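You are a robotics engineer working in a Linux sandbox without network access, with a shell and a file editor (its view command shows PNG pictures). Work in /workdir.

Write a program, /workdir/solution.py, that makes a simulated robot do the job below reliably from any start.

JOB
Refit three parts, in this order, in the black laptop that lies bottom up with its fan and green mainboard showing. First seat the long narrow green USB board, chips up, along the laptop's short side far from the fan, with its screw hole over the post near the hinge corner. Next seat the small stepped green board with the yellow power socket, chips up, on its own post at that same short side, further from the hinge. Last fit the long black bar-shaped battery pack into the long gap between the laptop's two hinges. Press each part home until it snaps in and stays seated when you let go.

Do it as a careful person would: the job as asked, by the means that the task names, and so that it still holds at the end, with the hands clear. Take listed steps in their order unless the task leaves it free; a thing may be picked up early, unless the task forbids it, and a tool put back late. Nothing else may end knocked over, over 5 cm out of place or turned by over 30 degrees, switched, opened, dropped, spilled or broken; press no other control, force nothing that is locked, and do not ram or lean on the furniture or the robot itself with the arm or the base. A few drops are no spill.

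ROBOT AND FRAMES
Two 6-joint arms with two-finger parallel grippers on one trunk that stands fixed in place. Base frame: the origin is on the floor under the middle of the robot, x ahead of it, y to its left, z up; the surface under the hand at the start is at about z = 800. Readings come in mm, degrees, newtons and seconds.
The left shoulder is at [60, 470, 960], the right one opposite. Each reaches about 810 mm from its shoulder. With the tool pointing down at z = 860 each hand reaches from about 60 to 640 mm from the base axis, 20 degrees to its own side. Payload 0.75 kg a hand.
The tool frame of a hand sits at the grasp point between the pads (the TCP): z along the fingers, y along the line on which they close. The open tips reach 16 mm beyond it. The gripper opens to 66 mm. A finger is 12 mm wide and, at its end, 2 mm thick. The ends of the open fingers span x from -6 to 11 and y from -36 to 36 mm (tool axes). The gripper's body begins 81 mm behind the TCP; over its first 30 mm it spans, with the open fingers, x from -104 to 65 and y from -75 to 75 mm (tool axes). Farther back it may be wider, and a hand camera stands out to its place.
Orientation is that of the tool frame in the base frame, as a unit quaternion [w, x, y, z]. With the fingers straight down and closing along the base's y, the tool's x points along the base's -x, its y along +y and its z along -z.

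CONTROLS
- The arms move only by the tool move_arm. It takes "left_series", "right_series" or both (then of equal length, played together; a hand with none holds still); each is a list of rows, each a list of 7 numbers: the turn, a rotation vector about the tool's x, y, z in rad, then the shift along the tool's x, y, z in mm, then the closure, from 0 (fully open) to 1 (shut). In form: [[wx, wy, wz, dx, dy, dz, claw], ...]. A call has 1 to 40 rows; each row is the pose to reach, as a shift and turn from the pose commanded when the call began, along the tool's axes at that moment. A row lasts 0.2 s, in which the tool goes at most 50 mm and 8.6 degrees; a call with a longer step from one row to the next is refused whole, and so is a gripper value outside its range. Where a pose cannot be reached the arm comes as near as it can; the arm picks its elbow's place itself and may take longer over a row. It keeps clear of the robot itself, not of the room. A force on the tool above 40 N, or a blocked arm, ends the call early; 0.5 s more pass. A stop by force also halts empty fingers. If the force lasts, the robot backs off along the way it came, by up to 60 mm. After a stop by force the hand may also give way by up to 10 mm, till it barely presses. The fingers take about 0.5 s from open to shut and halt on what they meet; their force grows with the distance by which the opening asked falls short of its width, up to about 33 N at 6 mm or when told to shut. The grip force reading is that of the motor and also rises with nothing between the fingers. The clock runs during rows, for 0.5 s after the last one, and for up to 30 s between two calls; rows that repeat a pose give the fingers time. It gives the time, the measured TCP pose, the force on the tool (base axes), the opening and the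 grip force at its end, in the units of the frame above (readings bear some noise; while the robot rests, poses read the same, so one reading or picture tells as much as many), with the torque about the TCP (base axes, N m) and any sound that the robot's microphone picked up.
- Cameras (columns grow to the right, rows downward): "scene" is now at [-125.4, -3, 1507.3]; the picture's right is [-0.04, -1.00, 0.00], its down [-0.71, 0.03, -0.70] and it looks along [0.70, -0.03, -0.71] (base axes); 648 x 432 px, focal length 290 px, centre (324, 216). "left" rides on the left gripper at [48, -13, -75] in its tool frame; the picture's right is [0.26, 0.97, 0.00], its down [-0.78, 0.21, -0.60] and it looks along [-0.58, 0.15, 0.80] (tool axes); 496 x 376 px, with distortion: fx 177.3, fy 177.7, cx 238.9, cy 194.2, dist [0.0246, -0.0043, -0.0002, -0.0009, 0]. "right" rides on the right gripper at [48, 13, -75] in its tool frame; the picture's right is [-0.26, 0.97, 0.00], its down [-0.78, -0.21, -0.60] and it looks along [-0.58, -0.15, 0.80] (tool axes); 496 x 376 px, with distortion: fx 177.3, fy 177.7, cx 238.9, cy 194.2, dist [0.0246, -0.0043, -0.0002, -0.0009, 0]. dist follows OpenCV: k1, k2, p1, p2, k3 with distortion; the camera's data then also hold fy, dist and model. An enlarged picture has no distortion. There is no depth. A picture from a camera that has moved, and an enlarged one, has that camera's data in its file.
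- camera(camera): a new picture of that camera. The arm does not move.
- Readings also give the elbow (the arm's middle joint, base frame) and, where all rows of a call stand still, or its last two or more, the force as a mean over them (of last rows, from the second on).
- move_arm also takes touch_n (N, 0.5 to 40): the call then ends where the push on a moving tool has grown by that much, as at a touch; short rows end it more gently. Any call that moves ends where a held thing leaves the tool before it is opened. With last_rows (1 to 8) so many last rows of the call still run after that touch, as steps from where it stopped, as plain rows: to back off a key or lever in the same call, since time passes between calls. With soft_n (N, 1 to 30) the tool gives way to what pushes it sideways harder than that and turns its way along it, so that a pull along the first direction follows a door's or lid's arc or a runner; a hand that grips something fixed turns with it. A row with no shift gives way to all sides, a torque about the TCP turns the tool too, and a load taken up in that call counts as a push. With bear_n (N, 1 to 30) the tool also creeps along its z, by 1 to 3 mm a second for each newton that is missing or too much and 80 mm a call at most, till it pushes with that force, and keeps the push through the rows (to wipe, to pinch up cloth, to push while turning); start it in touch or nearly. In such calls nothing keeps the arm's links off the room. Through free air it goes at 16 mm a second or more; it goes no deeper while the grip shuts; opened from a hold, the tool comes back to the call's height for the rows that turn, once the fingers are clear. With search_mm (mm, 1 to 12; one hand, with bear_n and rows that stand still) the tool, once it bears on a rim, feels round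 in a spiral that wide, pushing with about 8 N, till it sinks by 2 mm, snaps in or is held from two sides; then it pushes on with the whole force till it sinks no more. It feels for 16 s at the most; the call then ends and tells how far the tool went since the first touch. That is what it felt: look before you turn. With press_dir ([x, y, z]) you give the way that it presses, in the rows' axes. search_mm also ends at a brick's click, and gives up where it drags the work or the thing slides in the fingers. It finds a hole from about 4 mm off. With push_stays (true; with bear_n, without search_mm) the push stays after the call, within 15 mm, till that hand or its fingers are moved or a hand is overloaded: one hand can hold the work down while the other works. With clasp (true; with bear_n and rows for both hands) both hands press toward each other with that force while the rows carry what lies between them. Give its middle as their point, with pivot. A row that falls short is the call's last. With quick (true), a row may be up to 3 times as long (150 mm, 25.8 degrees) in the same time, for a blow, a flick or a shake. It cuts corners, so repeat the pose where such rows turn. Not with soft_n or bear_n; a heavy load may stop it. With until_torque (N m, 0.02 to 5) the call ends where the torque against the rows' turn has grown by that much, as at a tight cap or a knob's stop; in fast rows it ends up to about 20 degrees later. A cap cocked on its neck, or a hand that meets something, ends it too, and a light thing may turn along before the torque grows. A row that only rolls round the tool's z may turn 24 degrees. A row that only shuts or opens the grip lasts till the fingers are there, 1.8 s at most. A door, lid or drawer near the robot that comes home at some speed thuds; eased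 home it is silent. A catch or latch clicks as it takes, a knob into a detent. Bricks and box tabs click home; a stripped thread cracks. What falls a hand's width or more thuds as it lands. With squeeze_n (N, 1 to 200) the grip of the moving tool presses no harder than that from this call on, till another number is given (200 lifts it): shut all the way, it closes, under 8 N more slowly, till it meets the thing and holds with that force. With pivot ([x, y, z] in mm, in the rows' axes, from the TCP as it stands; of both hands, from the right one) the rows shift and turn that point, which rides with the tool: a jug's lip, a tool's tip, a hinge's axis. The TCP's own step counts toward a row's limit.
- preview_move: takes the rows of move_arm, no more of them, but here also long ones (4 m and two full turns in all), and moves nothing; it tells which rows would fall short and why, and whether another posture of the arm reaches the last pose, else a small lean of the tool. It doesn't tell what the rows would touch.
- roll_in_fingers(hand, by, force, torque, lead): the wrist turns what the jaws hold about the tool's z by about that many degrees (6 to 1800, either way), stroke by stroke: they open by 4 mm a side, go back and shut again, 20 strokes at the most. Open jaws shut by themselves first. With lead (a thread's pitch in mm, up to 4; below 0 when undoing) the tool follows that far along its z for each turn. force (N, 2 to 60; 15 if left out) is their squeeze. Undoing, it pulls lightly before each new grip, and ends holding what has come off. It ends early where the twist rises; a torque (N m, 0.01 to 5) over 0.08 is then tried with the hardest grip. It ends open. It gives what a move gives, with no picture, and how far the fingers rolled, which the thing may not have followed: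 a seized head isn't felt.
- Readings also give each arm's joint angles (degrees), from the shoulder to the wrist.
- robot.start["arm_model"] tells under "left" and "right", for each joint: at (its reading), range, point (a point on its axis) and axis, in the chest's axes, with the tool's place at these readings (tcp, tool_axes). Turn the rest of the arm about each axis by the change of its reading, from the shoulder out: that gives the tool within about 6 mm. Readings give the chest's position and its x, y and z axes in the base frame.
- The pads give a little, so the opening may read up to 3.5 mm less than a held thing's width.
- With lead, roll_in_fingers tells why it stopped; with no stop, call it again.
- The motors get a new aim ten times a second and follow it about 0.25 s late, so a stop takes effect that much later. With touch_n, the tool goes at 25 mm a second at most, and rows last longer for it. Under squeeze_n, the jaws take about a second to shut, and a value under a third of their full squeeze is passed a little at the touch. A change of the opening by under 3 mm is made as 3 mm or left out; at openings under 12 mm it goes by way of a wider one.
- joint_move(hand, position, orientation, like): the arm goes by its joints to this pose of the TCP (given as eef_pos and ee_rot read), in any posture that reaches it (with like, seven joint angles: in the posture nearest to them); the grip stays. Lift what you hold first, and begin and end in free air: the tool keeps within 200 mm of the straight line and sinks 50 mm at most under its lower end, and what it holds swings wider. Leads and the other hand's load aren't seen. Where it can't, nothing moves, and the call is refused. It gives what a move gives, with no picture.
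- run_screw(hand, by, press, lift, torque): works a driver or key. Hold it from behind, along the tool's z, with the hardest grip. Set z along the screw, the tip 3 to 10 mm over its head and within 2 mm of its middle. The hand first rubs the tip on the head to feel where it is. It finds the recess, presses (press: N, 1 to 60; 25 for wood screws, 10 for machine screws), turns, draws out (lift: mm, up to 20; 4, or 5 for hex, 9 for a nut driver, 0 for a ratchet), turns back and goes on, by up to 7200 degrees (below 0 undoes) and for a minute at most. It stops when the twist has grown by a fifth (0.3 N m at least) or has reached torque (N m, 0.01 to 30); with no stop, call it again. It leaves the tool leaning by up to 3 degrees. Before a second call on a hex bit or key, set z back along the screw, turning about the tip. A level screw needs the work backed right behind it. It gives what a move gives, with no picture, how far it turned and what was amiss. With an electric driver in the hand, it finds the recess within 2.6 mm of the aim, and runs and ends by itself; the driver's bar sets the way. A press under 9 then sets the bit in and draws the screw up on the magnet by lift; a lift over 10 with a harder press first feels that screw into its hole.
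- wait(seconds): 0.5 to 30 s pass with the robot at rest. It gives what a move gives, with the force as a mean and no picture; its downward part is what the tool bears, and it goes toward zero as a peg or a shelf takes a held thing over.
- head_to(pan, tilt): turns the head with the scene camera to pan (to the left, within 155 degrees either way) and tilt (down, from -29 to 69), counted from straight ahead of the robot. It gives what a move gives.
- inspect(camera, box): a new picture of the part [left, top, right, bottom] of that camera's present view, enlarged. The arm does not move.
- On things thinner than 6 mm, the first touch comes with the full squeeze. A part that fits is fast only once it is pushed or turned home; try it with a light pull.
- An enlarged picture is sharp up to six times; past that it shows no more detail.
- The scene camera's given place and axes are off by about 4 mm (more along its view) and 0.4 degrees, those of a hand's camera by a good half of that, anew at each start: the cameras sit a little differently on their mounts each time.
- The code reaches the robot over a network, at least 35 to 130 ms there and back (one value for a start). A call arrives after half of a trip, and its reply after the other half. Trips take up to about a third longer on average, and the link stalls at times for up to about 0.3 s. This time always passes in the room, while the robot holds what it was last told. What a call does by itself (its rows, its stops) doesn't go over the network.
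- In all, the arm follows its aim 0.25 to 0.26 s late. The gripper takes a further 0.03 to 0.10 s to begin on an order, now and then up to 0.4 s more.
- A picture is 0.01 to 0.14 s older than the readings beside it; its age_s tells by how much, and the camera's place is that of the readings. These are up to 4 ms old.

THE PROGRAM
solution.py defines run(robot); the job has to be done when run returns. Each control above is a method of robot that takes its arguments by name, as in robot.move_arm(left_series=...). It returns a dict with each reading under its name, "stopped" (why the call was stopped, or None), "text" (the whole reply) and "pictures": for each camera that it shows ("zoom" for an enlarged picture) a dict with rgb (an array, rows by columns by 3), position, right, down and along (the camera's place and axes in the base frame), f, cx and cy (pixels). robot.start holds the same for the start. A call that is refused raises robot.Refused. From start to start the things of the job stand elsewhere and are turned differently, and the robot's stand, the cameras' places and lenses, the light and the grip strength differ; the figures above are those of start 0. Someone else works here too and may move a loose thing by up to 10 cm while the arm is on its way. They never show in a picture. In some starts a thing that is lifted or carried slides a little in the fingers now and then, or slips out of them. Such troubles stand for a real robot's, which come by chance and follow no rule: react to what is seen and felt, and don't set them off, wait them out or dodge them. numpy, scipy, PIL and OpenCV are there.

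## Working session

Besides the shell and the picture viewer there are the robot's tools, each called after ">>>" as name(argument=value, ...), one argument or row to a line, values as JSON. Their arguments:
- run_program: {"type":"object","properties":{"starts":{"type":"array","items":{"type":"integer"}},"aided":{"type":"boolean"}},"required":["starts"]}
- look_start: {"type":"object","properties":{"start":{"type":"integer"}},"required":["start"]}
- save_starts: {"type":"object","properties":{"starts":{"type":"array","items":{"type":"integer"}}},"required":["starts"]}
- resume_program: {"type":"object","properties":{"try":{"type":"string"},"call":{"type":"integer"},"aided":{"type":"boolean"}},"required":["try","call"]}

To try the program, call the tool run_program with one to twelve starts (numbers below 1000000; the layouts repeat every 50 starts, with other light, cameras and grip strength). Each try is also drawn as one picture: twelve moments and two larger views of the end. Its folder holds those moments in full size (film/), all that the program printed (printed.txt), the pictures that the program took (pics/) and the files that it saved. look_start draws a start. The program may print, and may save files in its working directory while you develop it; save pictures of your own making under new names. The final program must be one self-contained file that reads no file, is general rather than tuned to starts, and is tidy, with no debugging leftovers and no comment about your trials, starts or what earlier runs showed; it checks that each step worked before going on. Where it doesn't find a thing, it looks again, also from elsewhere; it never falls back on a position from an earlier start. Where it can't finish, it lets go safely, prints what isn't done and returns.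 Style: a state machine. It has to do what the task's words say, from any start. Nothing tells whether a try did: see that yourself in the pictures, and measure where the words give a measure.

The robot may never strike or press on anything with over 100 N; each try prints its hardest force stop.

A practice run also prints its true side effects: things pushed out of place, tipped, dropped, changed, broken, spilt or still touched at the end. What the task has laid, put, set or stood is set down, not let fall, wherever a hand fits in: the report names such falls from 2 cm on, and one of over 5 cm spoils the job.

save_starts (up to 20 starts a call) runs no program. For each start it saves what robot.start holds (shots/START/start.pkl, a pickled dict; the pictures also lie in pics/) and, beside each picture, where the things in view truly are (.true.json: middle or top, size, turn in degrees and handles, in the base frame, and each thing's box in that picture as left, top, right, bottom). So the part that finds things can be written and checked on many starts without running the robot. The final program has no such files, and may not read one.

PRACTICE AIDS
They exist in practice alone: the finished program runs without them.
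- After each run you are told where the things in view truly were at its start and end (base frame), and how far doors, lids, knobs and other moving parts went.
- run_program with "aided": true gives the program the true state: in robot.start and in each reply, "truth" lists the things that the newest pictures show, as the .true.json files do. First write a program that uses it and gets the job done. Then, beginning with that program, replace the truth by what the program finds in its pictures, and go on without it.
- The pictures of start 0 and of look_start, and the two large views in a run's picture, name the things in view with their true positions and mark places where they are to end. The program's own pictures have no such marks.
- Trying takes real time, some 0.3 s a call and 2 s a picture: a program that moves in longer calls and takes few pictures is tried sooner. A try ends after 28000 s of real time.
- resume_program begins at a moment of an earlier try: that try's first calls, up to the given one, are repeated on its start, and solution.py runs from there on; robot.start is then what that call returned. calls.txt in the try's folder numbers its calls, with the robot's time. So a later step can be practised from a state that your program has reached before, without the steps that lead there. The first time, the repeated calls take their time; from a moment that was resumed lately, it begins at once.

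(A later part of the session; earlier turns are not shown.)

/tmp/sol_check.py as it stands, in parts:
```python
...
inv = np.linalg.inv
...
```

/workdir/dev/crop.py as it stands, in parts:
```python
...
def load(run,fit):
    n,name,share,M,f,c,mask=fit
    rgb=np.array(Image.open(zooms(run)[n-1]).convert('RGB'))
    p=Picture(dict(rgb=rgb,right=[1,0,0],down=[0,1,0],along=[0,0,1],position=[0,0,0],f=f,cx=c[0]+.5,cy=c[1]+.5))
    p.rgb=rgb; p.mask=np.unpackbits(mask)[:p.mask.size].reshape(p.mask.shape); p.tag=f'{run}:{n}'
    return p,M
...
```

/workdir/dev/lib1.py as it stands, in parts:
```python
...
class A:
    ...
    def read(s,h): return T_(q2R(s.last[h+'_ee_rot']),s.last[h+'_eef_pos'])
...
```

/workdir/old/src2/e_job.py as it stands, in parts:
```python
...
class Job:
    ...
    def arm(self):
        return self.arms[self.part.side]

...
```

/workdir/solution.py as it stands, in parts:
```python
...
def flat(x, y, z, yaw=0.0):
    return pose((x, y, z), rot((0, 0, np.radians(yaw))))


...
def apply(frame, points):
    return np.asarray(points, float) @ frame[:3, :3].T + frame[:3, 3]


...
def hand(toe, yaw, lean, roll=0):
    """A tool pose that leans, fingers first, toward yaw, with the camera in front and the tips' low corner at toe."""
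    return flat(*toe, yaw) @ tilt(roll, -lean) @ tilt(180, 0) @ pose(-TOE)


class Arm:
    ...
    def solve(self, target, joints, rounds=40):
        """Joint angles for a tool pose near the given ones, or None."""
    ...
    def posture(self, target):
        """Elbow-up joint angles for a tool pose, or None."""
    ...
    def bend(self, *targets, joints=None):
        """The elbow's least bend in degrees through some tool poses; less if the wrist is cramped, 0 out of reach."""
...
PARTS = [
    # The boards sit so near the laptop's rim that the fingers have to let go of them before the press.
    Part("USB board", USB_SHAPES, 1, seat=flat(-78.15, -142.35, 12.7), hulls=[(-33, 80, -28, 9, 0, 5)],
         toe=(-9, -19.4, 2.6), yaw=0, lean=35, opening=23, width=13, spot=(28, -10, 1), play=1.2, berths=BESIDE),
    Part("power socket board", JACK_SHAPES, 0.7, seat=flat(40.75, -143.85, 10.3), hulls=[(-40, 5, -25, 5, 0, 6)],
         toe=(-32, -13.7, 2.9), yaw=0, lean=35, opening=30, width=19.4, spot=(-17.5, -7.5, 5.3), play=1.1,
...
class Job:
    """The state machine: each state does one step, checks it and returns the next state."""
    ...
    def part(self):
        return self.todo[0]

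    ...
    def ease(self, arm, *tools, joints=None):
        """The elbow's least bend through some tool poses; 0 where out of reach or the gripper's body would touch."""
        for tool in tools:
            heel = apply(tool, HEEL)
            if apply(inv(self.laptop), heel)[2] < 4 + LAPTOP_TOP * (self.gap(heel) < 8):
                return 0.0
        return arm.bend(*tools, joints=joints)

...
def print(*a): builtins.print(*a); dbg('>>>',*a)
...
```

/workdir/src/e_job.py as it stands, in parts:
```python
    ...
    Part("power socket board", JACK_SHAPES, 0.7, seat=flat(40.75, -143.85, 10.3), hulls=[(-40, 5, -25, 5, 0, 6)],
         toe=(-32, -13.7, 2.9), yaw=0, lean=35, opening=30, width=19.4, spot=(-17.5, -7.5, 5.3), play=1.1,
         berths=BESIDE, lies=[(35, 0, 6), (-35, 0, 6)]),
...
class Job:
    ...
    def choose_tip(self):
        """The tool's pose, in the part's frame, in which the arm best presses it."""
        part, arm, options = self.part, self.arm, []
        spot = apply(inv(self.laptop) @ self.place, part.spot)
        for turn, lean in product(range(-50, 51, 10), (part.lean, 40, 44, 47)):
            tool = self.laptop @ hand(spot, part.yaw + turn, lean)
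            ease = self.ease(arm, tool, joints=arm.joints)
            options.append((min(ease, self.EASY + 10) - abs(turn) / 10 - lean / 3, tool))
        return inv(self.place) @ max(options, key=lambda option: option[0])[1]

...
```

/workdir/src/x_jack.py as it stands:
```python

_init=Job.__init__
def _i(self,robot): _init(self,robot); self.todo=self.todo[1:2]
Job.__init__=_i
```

>>> run_program(
  starts=[201,205,207,209,211,212,215,217,221,226,227,229],
)

```text
start 201: the program ran to its end; ended at 228 s after 187 calls; force stops 0; side effects: none; picture: runs/062_start201/film.png
truly, at the start (base frame, mm): opened laptop middle [470.0, 110.0, 814.0], turned -87.0 degrees; cooling fan middle [431.0, 219.0, 814.0], turned to -0.0 degrees (shut 0.0, open 360.0); usb board middle [410.0, -99.0, 803.0], turned -90.0 degrees; laptop battery pack middle [283.0, 200.0, 809.0], turned -90.0 degrees; laptop lid middle [478.0, 110.0, 803.0], turned to -0.0 degrees (shut 0.0, open 135.0); clock battery middle [513.0, 277.0, 819.0], turned -87.0 degrees; black aerial lead middle [475.0, 11.0, 811.0]; grey aerial lead middle [481.0, 9.0, 811.0]; power jack board middle [529.0, -92.0, 803.0], turned -90.0 degrees; wireless card middle [612.0, -248.0, 801.0], turned -78.0 degrees
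truly, at the end (base frame, mm): opened laptop middle [469.0, 111.0, 814.0], turned -87.0 degrees; clock battery middle [512.0, 277.0, 819.0], turned -87.0 degrees; cooling fan middle [430.0, 220.0, 814.0], turned to 0.0 degrees (shut 0.0, open 360.0); wireless card middle [612.0, -248.0, 801.0], turned -78.0 degrees; usb board middle [422.0, -43.0, 815.0], turned -87.0 degrees; power jack board middle [500.0, -42.0, 814.0], turned -90.0 degrees; laptop battery pack middle [369.0, 105.0, 816.0], turned -87.0 degrees; laptop lid middle [477.0, 111.0, 803.0], turned to -0.0 degrees (shut 0.0, open 135.0); red tester screwdriver middle [751.0, -338.0, 811.0], turned -123.0 degrees; grey aerial lead middle [480.0, 10.0, 811.0]; black aerial lead middle [474.0, 12.0, 811.0]; nylon spudger middle [557.0, 720.0, 802.0], turned -89.0 degrees; bottom cover middle [794.0, 531.0, 843.0], turned -165.0 degrees; old laptop middle [781.0, 579.0, 823.0], turned -85.0 degrees
truly, parts that move: cooling fan turns from 0 (shut) to 360 (open) degrees: -0 at the start, -0 to -0 on the way, 0 at the end; laptop lid turns from 0 (shut) to 135 (open) degrees: -0 at the start, -0 to -0 on the way, -0 at the end; right top drawer slides from 0 (shut) to 340 (open) mm: 0 at the start, 0 to 0 on the way, 0 at the end
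All three parts are seated.

start 205: the program ran to its end; ended at 238 s after 191 calls; force stops 0; side effects: none; picture: runs/062_start205/film.png
truly, at the start (base frame, mm): opened laptop middle [461.0, 73.0, 814.0], turned -101.0 degrees; usb board middle [410.0, -149.0, 803.0], turned -90.0 degrees; laptop battery pack middle [283.0, 150.0, 809.0], turned -90.0 degrees; power jack board middle [528.0, -142.0, 803.0], turned -90.0 degrees; cooling fan middle [449.0, 189.0, 814.0], turned to -0.0 degrees (shut 0.0, open 360.0); laptop lid middle [469.0, 71.0, 803.0], turned to -0.0 degrees (shut 0.0, open 135.0); clock battery middle [543.0, 224.0, 819.0], turned -101.0 degrees; wireless card middle [612.0, -298.0, 801.0], turned -78.0 degrees
truly, at the end (base frame, mm): opened laptop middle [461.0, 73.0, 814.0], turned -101.0 degrees; clock battery middle [542.0, 224.0, 819.0], turned -101.0 degrees; wireless card middle [612.0, -298.0, 801.0], turned -78.0 degrees; cooling fan middle [449.0, 189.0, 814.0], turned to 0.0 degrees (shut 0.0, open 360.0); power jack board middle [455.0, -82.0, 814.0], turned -101.0 degrees; usb board middle [379.0, -65.0, 815.0], turned -101.0 degrees; laptop battery pack middle [362.0, 92.0, 816.0], turned -100.0 degrees; red tester screwdriver middle [750.0, -388.0, 811.0], turned -123.0 degrees; nylon spudger middle [557.0, 669.0, 802.0], turned -89.0 degrees; laptop lid middle [469.0, 71.0, 803.0], turned to -0.0 degrees (shut 0.0, open 135.0); dust brush middle [585.0, 675.0, 808.0], turned -86.0 degrees; bottom cover middle [794.0, 481.0, 843.0], turned -165.0 degrees; old laptop middle [781.0, 529.0, 823.0], turned -85.0 degrees; old laptop lid middle [780.0, 529.0, 804.0], turned to -0.0 degrees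 (shut 0.0, open 130.0)
truly, parts that move: cooling fan turns from 0 (shut) to 360 (open) degrees: -0 at the start, -0 to -0 on the way, 0 at the end; laptop lid turns from 0 (shut) to 135 (open) degrees: -0 at the start, -0 to -0 on the way, -0 at the end; old laptop lid turns from 0 (shut) to 130 (open) degrees: -0 at the start, -0 to -0 on the way, -0 at the end; right top drawer slides from 0 (shut) to 340 (open) mm: 0 at the start, 0 to 0 on the way, 0 at the end
the power socket board lies loose, 94 mm from its seat
All three parts are seated.

start 207: the program ran to its end; ended at 207 s after 181 calls; force stops 0; side effects: none; picture: runs/062_start207/film.png
truly, at the start (base frame, mm): opened laptop middle [513.0, 98.0, 814.0], turned -93.0 degrees; usb board middle [460.0, -149.0, 803.0], turned -90.0 degrees; laptop battery pack middle [333.0, 150.0, 809.0], turned -90.0 degrees; grey aerial lead middle [513.0, -3.0, 811.0]; cooling fan middle [486.0, 211.0, 814.0], turned to -0.0 degrees (shut 0.0, open 360.0); power jack board middle [579.0, -142.0, 803.0], turned -90.0 degrees; laptop lid middle [521.0, 98.0, 803.0], turned to -0.0 degrees (shut 0.0, open 135.0); clock battery middle [574.0, 259.0, 819.0], turned -93.0 degrees; wireless card middle [662.0, -298.0, 801.0], turned -78.0 degrees
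truly, at the end (base frame, mm): opened laptop middle [513.0, 98.0, 814.0], turned -93.0 degrees; cooling fan middle [486.0, 211.0, 814.0], turned to 0.0 degrees (shut 0.0, open 360.0); clock battery middle [574.0, 259.0, 819.0], turned -93.0 degrees; wireless card middle [662.0, -298.0, 801.0], turned -78.0 degrees; usb board middle [450.0, -50.0, 815.0], turned -93.0 degrees; power jack board middle [528.0, -57.0, 814.0], turned -92.0 degrees; laptop battery pack middle [413.0, 104.0, 816.0], turned -93.0 degrees; laptop lid middle [521.0, 98.0, 803.0], turned to -0.0 degrees (shut 0.0, open 135.0); nylon spudger middle [607.0, 670.0, 802.0], turned -89.0 degrees; dust brush middle [635.0, 675.0, 808.0], turned -86.0 degrees; red tester screwdriver middle [801.0, -388.0, 811.0], turned -123.0 degrees
truly, parts that move: cooling fan turns from 0 (shut) to 360 (open) degrees: -0 at the start, -0 to -0 on the way, 0 at the end; laptop lid turns from 0 (shut) to 135 (open) degrees: -0 at the start, -0 to -0 on the way, -0 at the end; right top drawer slides from 0 (shut) to 340 (open) mm: 0 at the start, 0 to 0 on the way, 0 at the end
All three parts are seated.

start 209: the program ran to its end; ended at 238 s after 197 calls; force stops 0; side effects: none; picture: runs/062_start209/film.png
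truly, at the start (base frame, mm): opened laptop middle [569.0, 102.0, 814.0], turned -100.0 degrees; laptop battery pack middle [383.0, 150.0, 809.0], turned -90.0 degrees; usb board middle [510.0, -149.0, 803.0], turned -90.0 degrees; cooling fan middle [556.0, 217.0, 814.0], turned to -0.0 degrees (shut 0.0, open 360.0); laptop lid middle [577.0, 100.0, 803.0], turned to -0.0 degrees (shut 0.0, open 135.0); power jack board middle [628.0, -142.0, 803.0], turned -90.0 degrees; clock battery middle [648.0, 255.0, 819.0], turned -100.0 degrees; wireless card middle [712.0, -298.0, 801.0], turned -78.0 degrees
truly, at the end (base frame, mm): opened laptop middle [569.0, 102.0, 814.0], turned -100.0 degrees; cooling fan middle [555.0, 217.0, 814.0], turned to -0.0 degrees (shut 0.0, open 360.0); clock battery middle [648.0, 255.0, 819.0], turned -100.0 degrees; laptop battery pack middle [470.0, 119.0, 816.0], turned -100.0 degrees; usb board middle [489.0, -38.0, 815.0], turned -101.0 degrees; power jack board middle [566.0, -53.0, 814.0], turned -104.0 degrees; wireless card middle [712.0, -298.0, 801.0], turned -78.0 degrees; laptop lid middle [577.0, 100.0, 803.0], turned to -0.0 degrees (shut 0.0, open 135.0)
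truly, parts that move: cooling fan turns from 0 (shut) to 360 (open) degrees: -0 at the start, -0 to -0 on the way, -0 at the end; laptop lid turns from 0 (shut) to 135 (open) degrees: -0 at the start, -0 to -0 on the way, -0 at the end; right top drawer slides from 0 (shut) to 340 (open) mm: 0 at the start, 0 to 0 on the way, 0 at the end
All three parts are seated.

start 211: the program ran to its end; ended at 301 s after 245 calls; force stops 4, the hardest at 40 N; side effects: none; picture: runs/062_start211/film.png
truly, at the start (base frame, mm): opened laptop middle [606.0, 41.0, 814.0], turned -70.0 degrees; laptop battery pack middle [383.0, 100.0, 809.0], turned -90.0 degrees; usb board middle [510.0, -199.0, 803.0], turned -90.0 degrees; cooling fan middle [537.0, 135.0, 814.0], turned to -0.0 degrees (shut 0.0, open 360.0); power jack board middle [628.0, -192.0, 803.0], turned -90.0 degrees; clock battery middle [599.0, 213.0, 819.0], turned -70.0 degrees; laptop lid middle [614.0, 44.0, 803.0], turned to -0.0 degrees (shut 0.0, open 135.0); wireless card middle [712.0, -348.0, 801.0], turned -78.0 degrees
truly, at the end (base frame, mm): opened laptop middle [606.0, 41.0, 814.0], turned -70.0 degrees; clock battery middle [599.0, 213.0, 819.0], turned -70.0 degrees; usb board middle [605.0, -120.0, 815.0], turned -70.0 degrees; cooling fan middle [537.0, 135.0, 814.0], turned to 0.0 degrees (shut 0.0, open 360.0); wireless card middle [712.0, -348.0, 801.0], turned -78.0 degrees; power jack board middle [680.0, -96.0, 814.0], turned -70.0 degrees; laptop battery pack middle [511.0, 7.0, 816.0], turned -70.0 degrees; nylon spudger middle [657.0, 619.0, 802.0], turned -89.0 degrees; black aerial lead middle [639.0, -52.0, 811.0]; grey aerial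 lead middle [645.0, -52.0, 811.0]; dust brush middle [685.0, 625.0, 808.0], turned -86.0 degrees
truly, parts that move: cooling fan turns from 0 (shut) to 360 (open) degrees: -0 at the start, -0 to -0 on the way, 0 at the end; laptop lid turns from 0 (shut) to 135 (open) degrees: -0 at the start, -0 to -0 on the way, -0 at the end; right top drawer slides from 0 (shut) to 340 (open) mm: 0 at the start, 0 to 0 on the way, 0 at the end
press: the right arm was stopped: stopped in row 3 (right hand): the force on the tool passed its limit at 40 N (the readings are from after the stop); the commanded pose is now the measured one
recover: the right arm was stopped: stopped in row 3 (right hand): the force on the tool passed its limit at 40 N (the readings are from after the stop); the commanded pose is now the measured one
recover: the right arm was stopped: stopped in row 3 (right hand): the force on the tool passed its limit at 40 N (the readings are from after the stop); the commanded pose is now the measured one
inspect: the right arm was stopped: stopped in row 1 (right hand): the force on the tool passed its limit at 40 N (the readings are from after the stop); the commanded pose is now the measured one
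All three parts are seated.

start 212: the program ran to its end; ended at 215 s after 176 calls; force stops 0; side effects: none; picture: runs/062_start212/film.png
truly, at the start (base frame, mm): opened laptop middle [578.0, 112.0, 814.0], turned -82.0 degrees; usb board middle [510.0, -149.0, 803.0], turned -90.0 degrees; nylon spudger middle [657.0, 670.0, 802.0], turned -89.0 degrees; dust brush middle [685.0, 675.0, 808.0], turned -86.0 degrees; laptop battery pack middle [383.0, 150.0, 809.0], turned -90.0 degrees; left top drawer middle [519.0, 652.0, 635.0], slid to 0.0 (shut 0.0, open 360.0)
truly, at the end (base frame, mm): opened laptop middle [577.0, 112.0, 814.0], turned -82.0 degrees; cooling fan middle [530.0, 218.0, 814.0], turned to 0.0 degrees (shut 0.0, open 360.0); laptop battery pack middle [478.0, 99.0, 816.0], turned -82.0 degrees; usb board middle [543.0, -45.0, 815.0], turned -82.0 degrees; wireless card middle [712.0, -298.0, 801.0], turned -78.0 degrees; laptop lid middle [586.0, 114.0, 803.0], turned to -0.0 degrees (shut 0.0, open 135.0); power jack board middle [622.0, -37.0, 814.0], turned -79.0 degrees; nylon spudger middle [657.0, 670.0, 802.0], turned -89.0 degrees
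truly, parts that move: left top drawer slides from 0 (shut) to 360 (open) mm: 0 at the start, 0 to 0 on the way, 0 at the end; cooling fan turns from 0 (shut) to 360 (open) degrees: -0 at the start, -0 to -0 on the way, 0 at the end; laptop lid turns from 0 (shut) to 135 (open) degrees: -0 at the start, -0 to -0 on the way, -0 at the end; right top drawer slides from 0 (shut) to 340 (open) mm: 0 at the start, 0 to 0 on the way, 0 at the end
All three parts are seated.

start 215: the program ran to its end; ended at 210 s after 174 calls; force stops 0; side effects: none; picture: runs/062_start215/film.png
truly, at the start (base frame, mm): opened laptop middle [491.0, 102.0, 814.0], turned -91.0 degrees; usb board middle [460.0, -149.0, 803.0], turned -90.0 degrees; laptop battery pack middle [333.0, 150.0, 809.0], turned -90.0 degrees; power jack board middle [579.0, -142.0, 803.0], turned -90.0 degrees; cooling fan middle [460.0, 214.0, 814.0], turned to -0.0 degrees (shut 0.0, open 360.0); laptop lid middle [500.0, 102.0, 803.0], turned to -0.0 degrees (shut 0.0, open 135.0); clock battery middle [546.0, 265.0, 819.0], turned -91.0 degrees; wireless card middle [662.0, -298.0, 801.0], turned -78.0 degrees
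truly, at the end (base frame, mm): opened laptop middle [490.0, 102.0, 814.0], turned -91.0 degrees; clock battery middle [546.0, 265.0, 819.0], turned -91.0 degrees; cooling fan middle [460.0, 215.0, 814.0], turned to 0.0 degrees (shut 0.0, open 360.0); wireless card middle [662.0, -298.0, 801.0], turned -78.0 degrees; usb board middle [432.0, -48.0, 815.0], turned -91.0 degrees; power jack board middle [511.0, -52.0, 814.0], turned -91.0 degrees; laptop battery pack middle [390.0, 105.0, 816.0], turned -91.0 degrees; laptop lid middle [499.0, 102.0, 803.0], turned to -0.0 degrees (shut 0.0, open 135.0); nylon spudger middle [607.0, 670.0, 802.0], turned -89.0 degrees; red tester screwdriver middle [801.0, -388.0, 811.0], turned -123.0 degrees; dust brush middle [635.0, 675.0, 808.0], turned -86.0 degrees
truly, parts that move: cooling fan turns from 0 (shut) to 360 (open) degrees: -0 at the start, -0 to -0 on the way, 0 at the end; laptop lid turns from 0 (shut) to 135 (open) degrees: -0 at the start, -0 to -0 on the way, -0 at the end; right top drawer slides from 0 (shut) to 340 (open) mm: 0 at the start, 0 to 0 on the way, 0 at the end
All three parts are seated.

start 217: the program ran to its end; ended at 289 s after 233 calls; force stops 0; side effects: none; picture: runs/062_start217/film.png
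truly, at the start (base frame, mm): opened laptop middle [491.0, 111.0, 814.0], turned -98.0 degrees; laptop battery pack middle [283.0, 150.0, 809.0], turned -90.0 degrees; usb board middle [410.0, -149.0, 803.0], turned -90.0 degrees; cooling fan middle [475.0, 226.0, 814.0], turned to -0.0 degrees (shut 0.0, open 360.0); power jack board middle [529.0, -142.0, 803.0], turned -90.0 degrees; laptop lid middle [499.0, 110.0, 803.0], turned to -0.0 degrees (shut 0.0, open 135.0); clock battery middle [566.0, 266.0, 819.0], turned -98.0 degrees; wireless card middle [612.0, -298.0, 801.0], turned -78.0 degrees
truly, at the end (base frame, mm): opened laptop middle [491.0, 111.0, 814.0], turned -98.0 degrees; cooling fan middle [475.0, 226.0, 814.0], turned to -0.0 degrees (shut 0.0, open 360.0); clock battery middle [567.0, 266.0, 819.0], turned -98.0 degrees; wireless card middle [612.0, -298.0, 801.0], turned -78.0 degrees; laptop battery pack middle [392.0, 126.0, 816.0], turned -98.0 degrees; power jack board middle [492.0, -45.0, 814.0], turned -98.0 degrees; usb board middle [415.0, -31.0, 815.0], turned -98.0 degrees; laptop lid middle [500.0, 110.0, 803.0], turned to -0.0 degrees (shut 0.0, open 135.0); red tester screwdriver middle [751.0, -388.0, 811.0], turned -123.0 degrees; nylon spudger middle [557.0, 670.0, 802.0], turned -89.0 degrees; dust brush middle [585.0, 675.0, 808.0], turned -86.0 degrees; bottom cover middle [794.0, 481.0, 843.0], turned -165.0 degrees; old laptop middle [781.0, 529.0, 823.0], turned -85.0 degrees; old laptop lid middle [780.0, 529.0, 804.0], turned to -0.0 degrees (shut 0.0, open 130.0)
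truly, parts that move: cooling fan turns from 0 (shut) to 360 (open) degrees: -0 at the start, -0 to -0 on the way, -0 at the end; laptop lid turns from 0 (shut) to 135 (open) degrees: -0 at the start, -0 to -0 on the way, -0 at the end; old laptop lid turns from 0 (shut) to 130 (open) degrees: -0 at the start, -0 to -0 on the way, -0 at the end; right top drawer slides from 0 (shut) to 340 (open) mm: 0 at the start, 0 to 0 on the way, 0 at the end
carry: the left arm was stopped: stopped in row 8 (left hand): the held thing left the tool; the commanded pose is now the measured one
the battery pack lies loose, 11 mm from its seat
All three parts are seated.

start 221: the program ran to its end; ended at 233 s after 185 calls; force stops 0; side effects: none; picture: runs/062_start221/film.png
truly, at the start (base frame, mm): opened laptop middle [523.0, 155.0, 814.0], turned -93.0 degrees; laptop battery pack middle [333.0, 200.0, 809.0], turned -90.0 degrees; cooling fan middle [496.0, 268.0, 814.0], turned to -0.0 degrees (shut 0.0, open 360.0); laptop lid middle [531.0, 155.0, 803.0], turned to -0.0 degrees (shut 0.0, open 135.0); usb board middle [460.0, -99.0, 803.0], turned -90.0 degrees; grey aerial lead middle [522.0, 54.0, 811.0]; clock battery middle [584.0, 316.0, 819.0], turned -93.0 degrees; power jack board middle [579.0, -92.0, 803.0], turned -90.0 degrees; wireless card middle [662.0, -248.0, 801.0], turned -78.0 degrees
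truly, at the end (base frame, mm): opened laptop middle [523.0, 155.0, 814.0], turned -93.0 degrees; cooling fan middle [496.0, 268.0, 814.0], turned to -0.0 degrees (shut 0.0, open 360.0); clock battery middle [584.0, 316.0, 819.0], turned -93.0 degrees; laptop battery pack middle [423.0, 161.0, 816.0], turned -93.0 degrees; wireless card middle [662.0, -248.0, 801.0], turned -78.0 degrees; laptop lid middle [531.0, 155.0, 803.0], turned to -0.0 degrees (shut 0.0, open 135.0); usb board middle [459.0, 7.0, 815.0], turned -93.0 degrees; power jack board middle [537.0, 0.0, 814.0], turned -96.0 degrees; grey aerial lead middle [522.0, 54.0, 811.0]; red tester screwdriver middle [801.0, -338.0, 811.0], turned -123.0 degrees
truly, parts that move: cooling fan turns from 0 (shut) to 360 (open) degrees: -0 at the start, -0 to -0 on the way, -0 at the end; laptop lid turns from 0 (shut) to 135 (open) degrees: -0 at the start, -0 to -0 on the way, -0 at the end; right top drawer slides from 0 (shut) to 340 (open) mm: 0 at the start, 0 to 0 on the way, 0 at the end
All three parts are seated.

start 226: the program ran to its end; ended at 277 s after 223 calls; force stops 0; side effects: none; picture: runs/062_start226/film.png
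truly, at the start (base frame, mm): opened laptop middle [556.0, 192.0, 814.0], turned -98.0 degrees; usb board middle [510.0, -99.0, 803.0], turned -90.0 degrees; laptop battery pack middle [383.0, 200.0, 809.0], turned -90.0 degrees; cooling fan middle [539.0, 307.0, 814.0], turned to -0.0 degrees (shut 0.0, open 360.0); power jack board middle [628.0, -92.0, 803.0], turned -90.0 degrees; laptop lid middle [564.0, 191.0, 803.0], turned to -0.0 degrees (shut 0.0, open 135.0); clock battery middle [631.0, 347.0, 819.0], turned -98.0 degrees
truly, at the end (base frame, mm): opened laptop middle [556.0, 192.0, 814.0], turned -98.0 degrees; cooling fan middle [539.0, 307.0, 814.0], turned to 0.0 degrees (shut 0.0, open 360.0); laptop battery pack middle [457.0, 206.0, 816.0], turned -98.0 degrees; clock battery middle [631.0, 347.0, 819.0], turned -98.0 degrees; laptop lid middle [564.0, 191.0, 803.0], turned to -0.0 degrees (shut 0.0, open 135.0); wireless card middle [712.0, -248.0, 801.0], turned -78.0 degrees; usb board middle [480.0, 50.0, 815.0], turned -98.0 degrees; power jack board middle [558.0, 36.0, 814.0], turned -98.0 degrees
truly, parts that move: cooling fan turns from 0 (shut) to 360 (open) degrees: -0 at the start, -0 to -0 on the way, 0 at the end; laptop lid turns from 0 (shut) to 135 (open) degrees: -0 at the start, -0 to -0 on the way, -0 at the end; right top drawer slides from 0 (shut) to 340 (open) mm: 0 at the start, 0 to 0 on the way, 0 at the end
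All three parts are seated.

start 227: the program ran to its end; ended at 230 s after 186 calls; force stops 0; side effects: none; picture: runs/062_start227/film.png
truly, at the start (base frame, mm): opened laptop middle [524.0, 82.0, 814.0], turned -96.0 degrees; laptop battery pack middle [333.0, 100.0, 809.0], turned -90.0 degrees; usb board middle [460.0, -199.0, 803.0], turned -90.0 degrees; cooling fan middle [503.0, 196.0, 814.0], turned to -0.0 degrees (shut 0.0, open 360.0); laptop lid middle [532.0, 81.0, 803.0], turned to -0.0 degrees (shut 0.0, open 135.0); grey aerial lead middle [518.0, -19.0, 811.0]; power jack board middle [578.0, -192.0, 803.0], turned -90.0 degrees; clock battery middle [594.0, 239.0, 819.0], turned -96.0 degrees
truly, at the end (base frame, mm): opened laptop middle [524.0, 82.0, 814.0], turned -96.0 degrees; cooling fan middle [503.0, 196.0, 814.0], turned to 0.0 degrees (shut 0.0, open 360.0); clock battery middle [594.0, 239.0, 819.0], turned -96.0 degrees; wireless card middle [662.0, -348.0, 801.0], turned -78.0 degrees; usb board middle [453.0, -62.0, 815.0], turned -96.0 degrees; power jack board middle [530.0, -73.0, 814.0], turned -99.0 degrees; laptop battery pack middle [424.0, 93.0, 816.0], turned -96.0 degrees; nylon spudger middle [607.0, 619.0, 802.0], turned -89.0 degrees; laptop lid middle [532.0, 81.0, 803.0], turned to -0.0 degrees (shut 0.0, open 135.0); dust brush middle [635.0, 625.0, 808.0], turned -86.0 degrees; red tester screwdriver middle [800.0, -438.0, 811.0], turned -123.0 degrees
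truly, parts that move: cooling fan turns from 0 (shut) to 360 (open) degrees: -0 at the start, -0 to -0 on the way, 0 at the end; laptop lid turns from 0 (shut) to 135 (open) degrees: -0 at the start, -0 to -0 on the way, -0 at the end; right top drawer slides from 0 (shut) to 340 (open) mm: 0 at the start, 0 to 0 on the way, 0 at the end
All three parts are seated.

start 229: the program ran to its end; ended at 248 s after 211 calls; force stops 0; side effects: none; picture: runs/062_start229/film.png
truly, at the start (base frame, mm): opened laptop middle [571.0, 34.0, 814.0], turned -76.0 degrees; laptop battery pack middle [383.0, 100.0, 809.0], turned -90.0 degrees; cooling fan middle [512.0, 134.0, 814.0], turned to -0.0 degrees (shut 0.0, open 360.0); usb board middle [510.0, -199.0, 803.0], turned -90.0 degrees; clock battery middle [581.0, 206.0, 819.0], turned -76.0 degrees; laptop lid middle [579.0, 36.0, 803.0], turned to -0.0 degrees (shut 0.0, open 135.0); power jack board middle [628.0, -192.0, 803.0], turned -90.0 degrees; wireless card middle [712.0, -348.0, 801.0], turned -78.0 degrees
truly, at the end (base frame, mm): opened laptop middle [570.0, 34.0, 814.0], turned -76.0 degrees; usb board middle [554.0, -126.0, 815.0], turned -76.0 degrees; clock battery middle [581.0, 206.0, 819.0], turned -76.0 degrees; cooling fan middle [511.0, 134.0, 814.0], turned to 0.0 degrees (shut 0.0, open 360.0); power jack board middle [631.0, -109.0, 814.0], turned -77.0 degrees; wireless card middle [712.0, -348.0, 801.0], turned -78.0 degrees; laptop battery pack middle [473.0, 10.0, 816.0], turned -75.0 degrees; nylon spudger middle [657.0, 619.0, 802.0], turned -89.0 degrees; dust brush middle [685.0, 625.0, 808.0], turned -86.0 degrees; laptop lid middle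 [579.0, 36.0, 803.0], turned to -0.0 degrees (shut 0.0, open 135.0)
truly, parts that move: cooling fan turns from 0 (shut) to 360 (open) degrees: -0 at the start, -0 to -0 on the way, 0 at the end; laptop lid turns from 0 (shut) to 135 (open) degrees: -0 at the start, -0 to -0 on the way, -0 at the end; right top drawer slides from 0 (shut) to 340 (open) mm: 0 at the start, 0 to 0 on the way, 0 at the end
carry: the left arm was stopped: stopped in row 6 (left hand): the held thing left the tool; the commanded pose is now the measured one
All three parts are seated.
```

```bash
cd /workdir && ./pp 062 jack 201 205 207 209 211 212 215 217 221 226 227 229 | cut -c1-260; ./lg 062 211 | awk '/== press/{p=1} p' | awk '/== press.*(usb|jack)/{c++} c>=1' | grep -v " g " | grep -B14 -A22 -m1 "passed its limit" | cut -c1-130
```

```text
# 201: tip -1 lean 33 bend 69| [0.3 0.4 1] [-0.4 -2.1 1] toe [-17.1 -7.3 20.3]| p4| p7| p1| [-0.1 0.1 -0.1] [-0.7 -0.4 -3.6] toe [-16.8 -9.5 25.6]|
# 205: tip -1 lean 32 bend 80| [0.1 -0 1] [-0.3 -2.6 0.5] toe [-16.8 -9.1 19.2]| p4| p1| [-0 0.1 -0] [-0.8 -0.5 0.1] toe [-15.8 -9.8 26.6]|
# 207: tip -2 lean 31 bend 62| [-0 -0.1 0.9] [-0.2 -2.4 0.5] toe [-17.4 -7.8 20.1]| p4| p7| p1| [0 -0.1 -0] [-0.8 -0.3 0.6] toe [-18.2 -8.7 30]|
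# 209: tip 19 lean 34 bend 58| [-0.1 0.1 0.8] [-0.6 -1.4 0.1] toe [-19.4 -8.2 18.6]| p4| p7| p1| [-0.1 0.2 -0.2] [-0.5 -0.3 -4.2] toe [-15.8 -4.8 35.7]|
# 211: tip -1 lean 37 bend 31|>>> press: the right arm was stopped: stopped in row 3 (right hand): the force on the tool passed its limit at 40 N (the readings are from after the s|>>> recover: the right arm was stopped: stopped in row 3 (right hand): the forc
# 212: tip 16 lean 45 bend 55| [-0 0.2 1.2] [-0.1 -2.5 2.9] toe [-18.4 -7.8 22.4]| p4| p1| [0 -0 -0.1] [-0.4 -0 2.8] toe [-19.5 -8.9 29.9]|
# 215: tip 0 lean 33 bend 67| [-0.1 -0.1 0.9] [-0.4 -2.5 -0.6] toe [-17.2 -9 20]| p4| p7| p1| [0 0.1 0] [-0.8 -0.4 0.2] toe [-15.1 -9.1 32.2]|
# 217: tip -2 lean 32 bend 64| [0.1 0.1 0.7] [-0.4 -1 0.3] toe [-18.5 -8.3 21.3]| p4| p7| p1| [-0.1 -0 -0.3] [-0.6 -0.6 0.4] toe [-17.3 -8.9 26.9]|
# 221: tip 39 lean 33 bend 60| [-0 0.1 0.9] [-0.8 -1.8 0.2] toe [-14.5 -9.2 24.3]| p4| p7| p1| [0 0 -0.1] [-1 -0 -2.5] toe [-18 -13.8 26.3]|
# 226: tip -9 lean 33 bend 61| [0.4 0.5 0.7] [0.6 -1.5 -0.9] toe [-16.6 -6.7 20]| p4| p7| p1| [0 0.1 -0.2] [0.3 0.2 0.2] toe [-14.2 -8.8 35.3]|
# 227: tip -1 lean 31 bend 64| [0 0.1 1] [-0.3 -2.5 -0.2] toe [-17.5 -8.1 18.2]| p4| p7| p1| [-0.1 0.1 -0.1] [-0.6 -0.3 -2.7] toe [-18.8 -8 27.8]|
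# 229: tip 0 lean 36 bend 62| [0.4 0.2 0.9] [-0 -2.7 -1.4] toe [-17.7 -5.2 20.7]| p4| p7| p1| [-0 0.1 -0.2] [-0.5 -0.4 -1.5] toe [-20.2 -4.8 30.9]|
40 s 0.76*10 0.78*4 [7.4 -2.5 21.4] [-2.5 -0.1 1.9] toe [-30.7 -13.9 3.3] F [-26.71 -17.07 1.52] 19.5
41 s 0.68*10 0.80 [-1.3 2 8.7] [-0.2 -0.2 -0] toe [-30.8 -13.9 3.5] F [7 3.68 -1.94] 19.5
42 s 0.68*10 0.80 [-0.9 2 9.1] [-0.4 -0.4 0] toe [-30.8 -13.9 3.6] F [-5.57 -3.31 -1.68] 19.5
43 s 0.70*10 0.79 [0.1 0.4 10.2] [-0.4 -0.6 -0.3] toe [-30.7 -13.9 3.4] F [14.6 9.59 -2.38] 19.5
44 s 0.69*10 0.79 [-0.2 0.1 9.5] [-0.6 -0.5 -0.3] toe [-30.7 -13.9 3.4] F [-5.1 -3.78 2.65] 19.5
45 s 0.68*50 0.80 [-0.4 -0.3 5.6] [-0.6 -0.3 -0.7] toe [-30.8 -13.9 3.5] F [-17.7 -10.18 3.73] 19.5
 search jack 46 0.68>0.71 10 off [-0.71 0.46 1.2 1.58 1.65 0.96] 0.1s
46 s 0.71*10 0.80 [0.8 0.3 5.9] [1.7 1 0.7] toe [-30.4 -13.8 1.8] F [-7.42 -3.15 4.87] 19.5
== release 134.9 jack
== inspect 139.2 jack
 search jack 48 0.38>0.79 4 off [-1.35 0.5 -4.01 -2.68 -4.32 -0.15] 0.0s
48 s 0.79*4 0.79 [0.3 0.2 1.4] [-1.1 -3.2 0.4] toe [-26.9 -14.6 35.2] F [29.97 19.08 -4.31] 39.4
== press 141.2 jack
tip -1 lean 37 bend 31
 !! 145.5 move_arm ['stopped in row 3 (right hand): the force on the tool passed its limit at 40 N (the readings are from after th
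>>> press: the right arm was stopped: stopped in row 3 (right hand): the force on the tool passed its limit at 40 N (the readings 
== recover 145.5 jack
 !! 146.5 move_arm ['stopped in row 3 (right hand): the force on the tool passed its limit at 40 N (the readings are from after th
>>> recover: the right arm was stopped: stopped in row 3 (right hand): the force on the tool passed its limit at 40 N (the reading
== recover 146.5 jack
 !! 147.7 move_arm ['stopped in row 3 (right hand): the force on the tool passed its limit at 40 N (the readings are from after th
>>> recover: the right arm was stopped: stopped in row 3 (right hand): the force on the tool passed its limit at 40 N (the reading
== recover 147.7 jack
== survey 158.8 jack
spot laptop 50 [615.12 34.79 800 0 0 19.72] 0.87
spot jack 52 [702.09 -87.05 812 0 0 21.31] 0.87
spot bat 54 [381.58 95.34 800 0 0 0.04] 0.89
== plan 159.8 jack
plan right lean 41 False [47, 47]
== approach 159.8 jack
 search jack 55 0.21>0.78 4 off [-7.87 2.11 -5.98 -2.1 -1.53 -3.26] 0.1s
== inspect 174.9 jack
 search laptop 56 0.30>0.79 4 off [-3.43 3.31 -0.47 1.72 2.71 -2.08] 0.1s
57 s 0.79 0.79*4 [0.1 0.2 1.4] [0.2 -1.2 0.4] toe [-31.2 -16.6 66.1] F [-12.85 -8.97 2.03] 39.4
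== press 177.1 jack
tip 0 lean 39 bend 32
59 s 0.77*10 0.79 [0.5 0.2 1] [-0.2 -1.8 0.5] toe [-19.8 -7.4 21.6] F [-0.76 -0.33 -0.83] 39.4
```

```bash
cd /workdir && cat /tmp/t3.py; ./mk; cat > /tmp/t5.py <<'E'
import sys,pickle,numpy as np
sys.path.insert(0,'/workdir')
from solution import *
np.set_printoptions(suppress=True,precision=1,linewidth=200)
class R: start=pickle.load(open('/workdir/shots/11/start.pkl','rb'))
J=Job(R); J.todo=PARTS[1:]; arm=J.arm
J.laptop=flat(610,37,800,20); J.place=J.seat; part=J.part
arm.joints=arm.posture(J.place@hand(part.toe,0,41)); print(np.degrees(arm.joints),np.degrees(arm.limits).T)
for sp in ((-17.5,-7.5,5.3),(-22,-10,5.3)):
  spot=apply(part.seat,sp)
  for lean in (35,40,44,47,50):
    print(lean,[(round(J.ease(arm,J.laptop@hand(spot,t,lean),joints=arm.joints)),round(arm.bend(J.laptop@hand(spot,t,lean),joints=arm.joints))) for t in range(-10,51,10)])
print(np.degrees(arm.solve(J.laptop@hand(spot,20,47),arm.joints)))
E
python3 /tmp/t5.py; ./lg 062 211 | grep -E "^plan|^tip|^cant|^spot|^grasp_pose"
```

```text
import sys,pickle,json,glob,time; sys.path.insert(0,'/workdir')
from solution import *
np.set_printoptions(suppress=True,precision=0,linewidth=150)
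class R:
    start=pickle.load(open('/workdir/shots/0/start.pkl','rb'))
for s in range(20):
    t={o['name']:o for o in json.load(open(glob.glob('/workdir/shots/%d/pics/*scene*.true.json'%s)[0]))['things']}
    j=Job(R()); j.change_to=lambda arm: setattr(j,'arm',arm)
    def at(n,c):
        o=t[n]; return flat(*o['centre'][:2],800,o['yaw']+90)@pose((-c[0],-c[1],0))
    j.surveyed[LAPTOP]=at('opened laptop',(0,0)); row=[]; t0=time.time()
    for p,n,c in zip(PARTS,('usb board','power jack board','laptop battery pack'),((23,-9),(-17.5,-10),(8,0))):
        if n not in t: row.append('?'); continue
        j.todo=[p]; j.surveyed[p]=at(n,c)
        try:
            j.plan(); g=j.grasp_pose; q=[np.degrees(x[2:]) for f in (j.place,j.berth if j.relayed else j.seat) for x in [j.arm.posture(f@g)] if x is not None]
            row.append('%s%d%s %s'%(j.arm.side[0],round(np.degrees(np.arccos(-g[2,2]))),'R'*j.relayed,' '.join('%d/%d/%d'%(x[0],x[2],x[3]) for x in q)))
        except Trouble as e: row.append('none')
    print(s,' | '.join(row))
[  33.2   58.7   48.2  -15.6   33.8 -157. ] [[-175. -104.    2. -175. -105. -175.]
 [ 175.   70.  178.  175.  126.  175.]]
35 [(0, 0), (0, 0), (0, 0), (0, 0), (0, 0), (0, 0), (0, 0)]
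40 [(0, 0), (35, 35), (0, 0), (0, 0), (0, 0), (0, 0), (0, 0)]
44 [(0, 37), (0, 44), (0, 0), (0, 0), (0, 0), (0, 0), (0, 0)]
47 [(0, 43), (0, 49), (0, 0), (0, 0), (0, 0), (0, 0), (0, 0)]
50 [(0, 47), (0, 53), (0, 0), (0, 0), (0, 0), (0, 0), (0, 0)]
35 [(0, 0), (0, 0), (0, 0), (0, 0), (0, 0), (0, 0), (0, 0)]
40 [(32, 32), (39, 39), (0, 0), (0, 0), (0, 0), (0, 0), (0, 0)]
44 [(0, 41), (0, 47), (0, 0), (0, 0), (0, 0), (0, 0), (0, 0)]
47 [(0, 46), (0, 51), (0, 0), (0, 0), (0, 0), (0, 0), (0, 0)]
50 [(0, 50), (0, 52), (0, 0), (0, 0), (0, 0), (0, 0), (0, 0)]
spot laptop 4 [615.11 34.79 800 0 0 19.71] 0.94
spot usb 6 [494.49 -198.61 800 0 0 -0.23] 0.87
spot jack 8 [654.72 -190.22 800 0 0 0.35] 0.90
spot bat 10 [381.57 95.33 800 0 0 0.03] 0.88
plan right lean 35 False [65, 66]
grasp_pose [-0 -35 -0] bend 71
cant [0 0] bend 70 now [40 28 109 -55 29 -90]
cant [0 0] bend 71 now [34 39 80 -16 28 -154]
tip 0 lean 35 bend 65
plan right lean 41 False [69, 47]
grasp_pose [-0 -41 -0] bend 79
cant [0 0] bend 41 now [33 45 78 -45 32 -110]
cant [0 0] bend 46 now [32 61 40 -11 42 -162]
tip -1 lean 37 bend 31
spot laptop 50 [615.12 34.79 800 0 0 19.72] 0.87
spot jack 52 [702.09 -87.05 812 0 0 21.31] 0.87
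spot bat 54 [381.58 95.34 800 0 0 0.04] 0.89
plan right lean 41 False [47, 47]
tip 0 lean 39 bend 32
spot laptop 61 [616.08 34.58 800 0 0 19.71] 0.88
spot jack 63 [701.81 -87.56 812 0 0 20.88] 0.88
spot bat 65 [382.62 95.2 800 0 0 -0.08] 0.84
plan right lean 41 False [47, 46]
plan left lean 30 False [89, 53]
grasp_pose [-24 -24 -88] bend 93
cant [0 0] bend 47 now [41 29 103 40 38 100]
cant [0 0] bend 58 now [42 55 47 17 55 145]AttributeError: 'NoneType' object has no attribute 'degrees'

The above exception was the direct cause of the following exception:

Traceback (most recent call last):
  File "/tmp/t5.py", line 13, in <module>
    print(np.degrees(arm.solve(J.laptop@hand(spot,20,47),arm.joints)))
          ~~~~~~~~~~^^^^^^^^^^^^^^^^^^^^^^^^^^^^^^^^^^^^^^^^^^^^^^^^^
TypeError: loop of ufunc does not support argument 0 of type NoneType which has no callable degrees method
```

```bash
cd /workdir && cat > /tmp/t5.py <<'E'
import sys,pickle,numpy as np
sys.path.insert(0,'/workdir')
from solution import *
np.set_printoptions(suppress=True,precision=1,linewidth=200)
class R: start=pickle.load(open('/workdir/shots/11/start.pkl','rb'))
J=Job(R); J.todo=PARTS[1:]; arm=J.arm
J.laptop=flat(612,37,800,20); J.place=J.seat; part=J.part
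arm.joints=arm.posture(J.place@hand(part.toe,0,41)); print(np.degrees(arm.joints))
spot=apply(part.seat,part.spot)
for roll in (-16,-8,0,8,16):
  print('roll',roll)
  for lean in (40,44,47):
    print(lean,[(round(J.ease(arm,J.laptop@hand(spot,t,lean,roll),joints=arm.joints)),round(arm.bend(J.laptop@hand(spot,t,lean,roll),joints=arm.joints))) for t in range(-30,41,10)])
E
python3 /tmp/t5.py
```

```text
[  33.1   59.2   47.2  -15.3   34.3 -157.4]
roll -16
40 [(0, 0), (0, 0), (0, 0), (0, 0), (26, 26), (0, 0), (0, 0), (0, 0)]
44 [(0, 0), (0, 0), (0, 0), (0, 33), (0, 43), (0, 0), (0, 0), (0, 0)]
47 [(0, 0), (0, 0), (0, 0), (0, 40), (0, 48), (0, 0), (0, 0), (0, 0)]
roll -8
40 [(0, 0), (0, 0), (0, 0), (0, 0), (0, 0), (0, 0), (0, 0), (0, 0)]
44 [(0, 0), (0, 0), (0, 0), (0, 38), (0, 20), (0, 0), (0, 0), (0, 0)]
47 [(0, 0), (0, 0), (0, 34), (0, 44), (0, 32), (0, 0), (0, 0), (0, 0)]
roll 0
40 [(0, 0), (0, 0), (0, 0), (33, 33), (0, 0), (0, 0), (0, 0), (0, 0)]
44 [(0, 0), (0, 0), (0, 36), (0, 42), (0, 0), (0, 0), (0, 0), (0, 0)]
47 [(0, 0), (0, 0), (0, 41), (0, 48), (0, 0), (0, 0), (0, 0), (0, 0)]
roll 8
40 [(0, 0), (0, 0), (35, 35), (38, 38), (0, 0), (0, 0), (0, 0), (0, 0)]
44 [(0, 0), (0, 35), (0, 43), (0, 46), (0, 0), (0, 0), (0, 0), (0, 0)]
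47 [(0, 0), (0, 40), (0, 47), (0, 50), (0, 0), (0, 0), (0, 0), (0, 0)]
roll 16
40 [(30, 30), (39, 39), (42, 42), (12, 12), (0, 0), (0, 0), (0, 0), (0, 0)]
44 [(0, 36), (0, 45), (0, 48), (0, 13), (0, 0), (0, 0), (0, 0), (0, 0)]
47 [(0, 39), (0, 48), (0, 52), (0, 15), (0, 0), (0, 0), (0, 0), (0, 0)]
```

```bash
cd /workdir && python3 - <<'E'
import re
p='src/e_job.py'; s=open(p).read()
old=s[s.index("        for turn, lean in product(range(-50, 51, 10)"):s.index("        return inv(self.place) @ max(options")]
new='''        for turn, lean, roll in product(range(-50, 51, 10), (part.lean, 40, 44, 47), (0, 10, -10)):
            tool = self.laptop @ hand(spot, part.yaw + turn, lean, roll)
            ease = self.ease(arm, tool, joints=arm.joints)
            options.append((min(ease, self.EASY + 10 * (not roll)) - abs(turn) / 10 - lean / 3 - abs(roll) / 3, tool))
'''
s=s.replace(old,new).replace("spot=(-17.5, -7.5, 5.3)","spot=(-21, -12.5, 5.3)")
open(p,'w').write(s)
E
awk 'length>120{print FILENAME": "FNR}' src/[a-e]_*.py; cat src/x_off.py; ./mk src/x_debug.py src/x_jack.py
```

```text
PARTS[:]=PARTS[:2]
_OFF={0:((1.8,0),(1.8,0)),1:((0,1.8),(0,1.8)),5:((-1.8,0),(-1.8,0)),7:((0,-1.8),(0,-1.8))}
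_land=Job.land; _n={}
def land(self):
    k={(495,77):0,(470,110):1,(461,73):5,(513,98):7}
    k=k[min(k,key=lambda q:np.hypot(*(self.surveyed[LAPTOP][:2,3]-q)))]
    n=_n[self.part.name]=_n.get(self.part.name,-1)+1
    o=_OFF[k][PARTS.index(self.part)] if n==0 else (0,0); dbg('OFFSET',o)
    seat=self.part.seat; self.part.seat=pose((*o,0))@seat
    try: return _land(self)
    finally: self.part.seat=seat
Job.land=land
```

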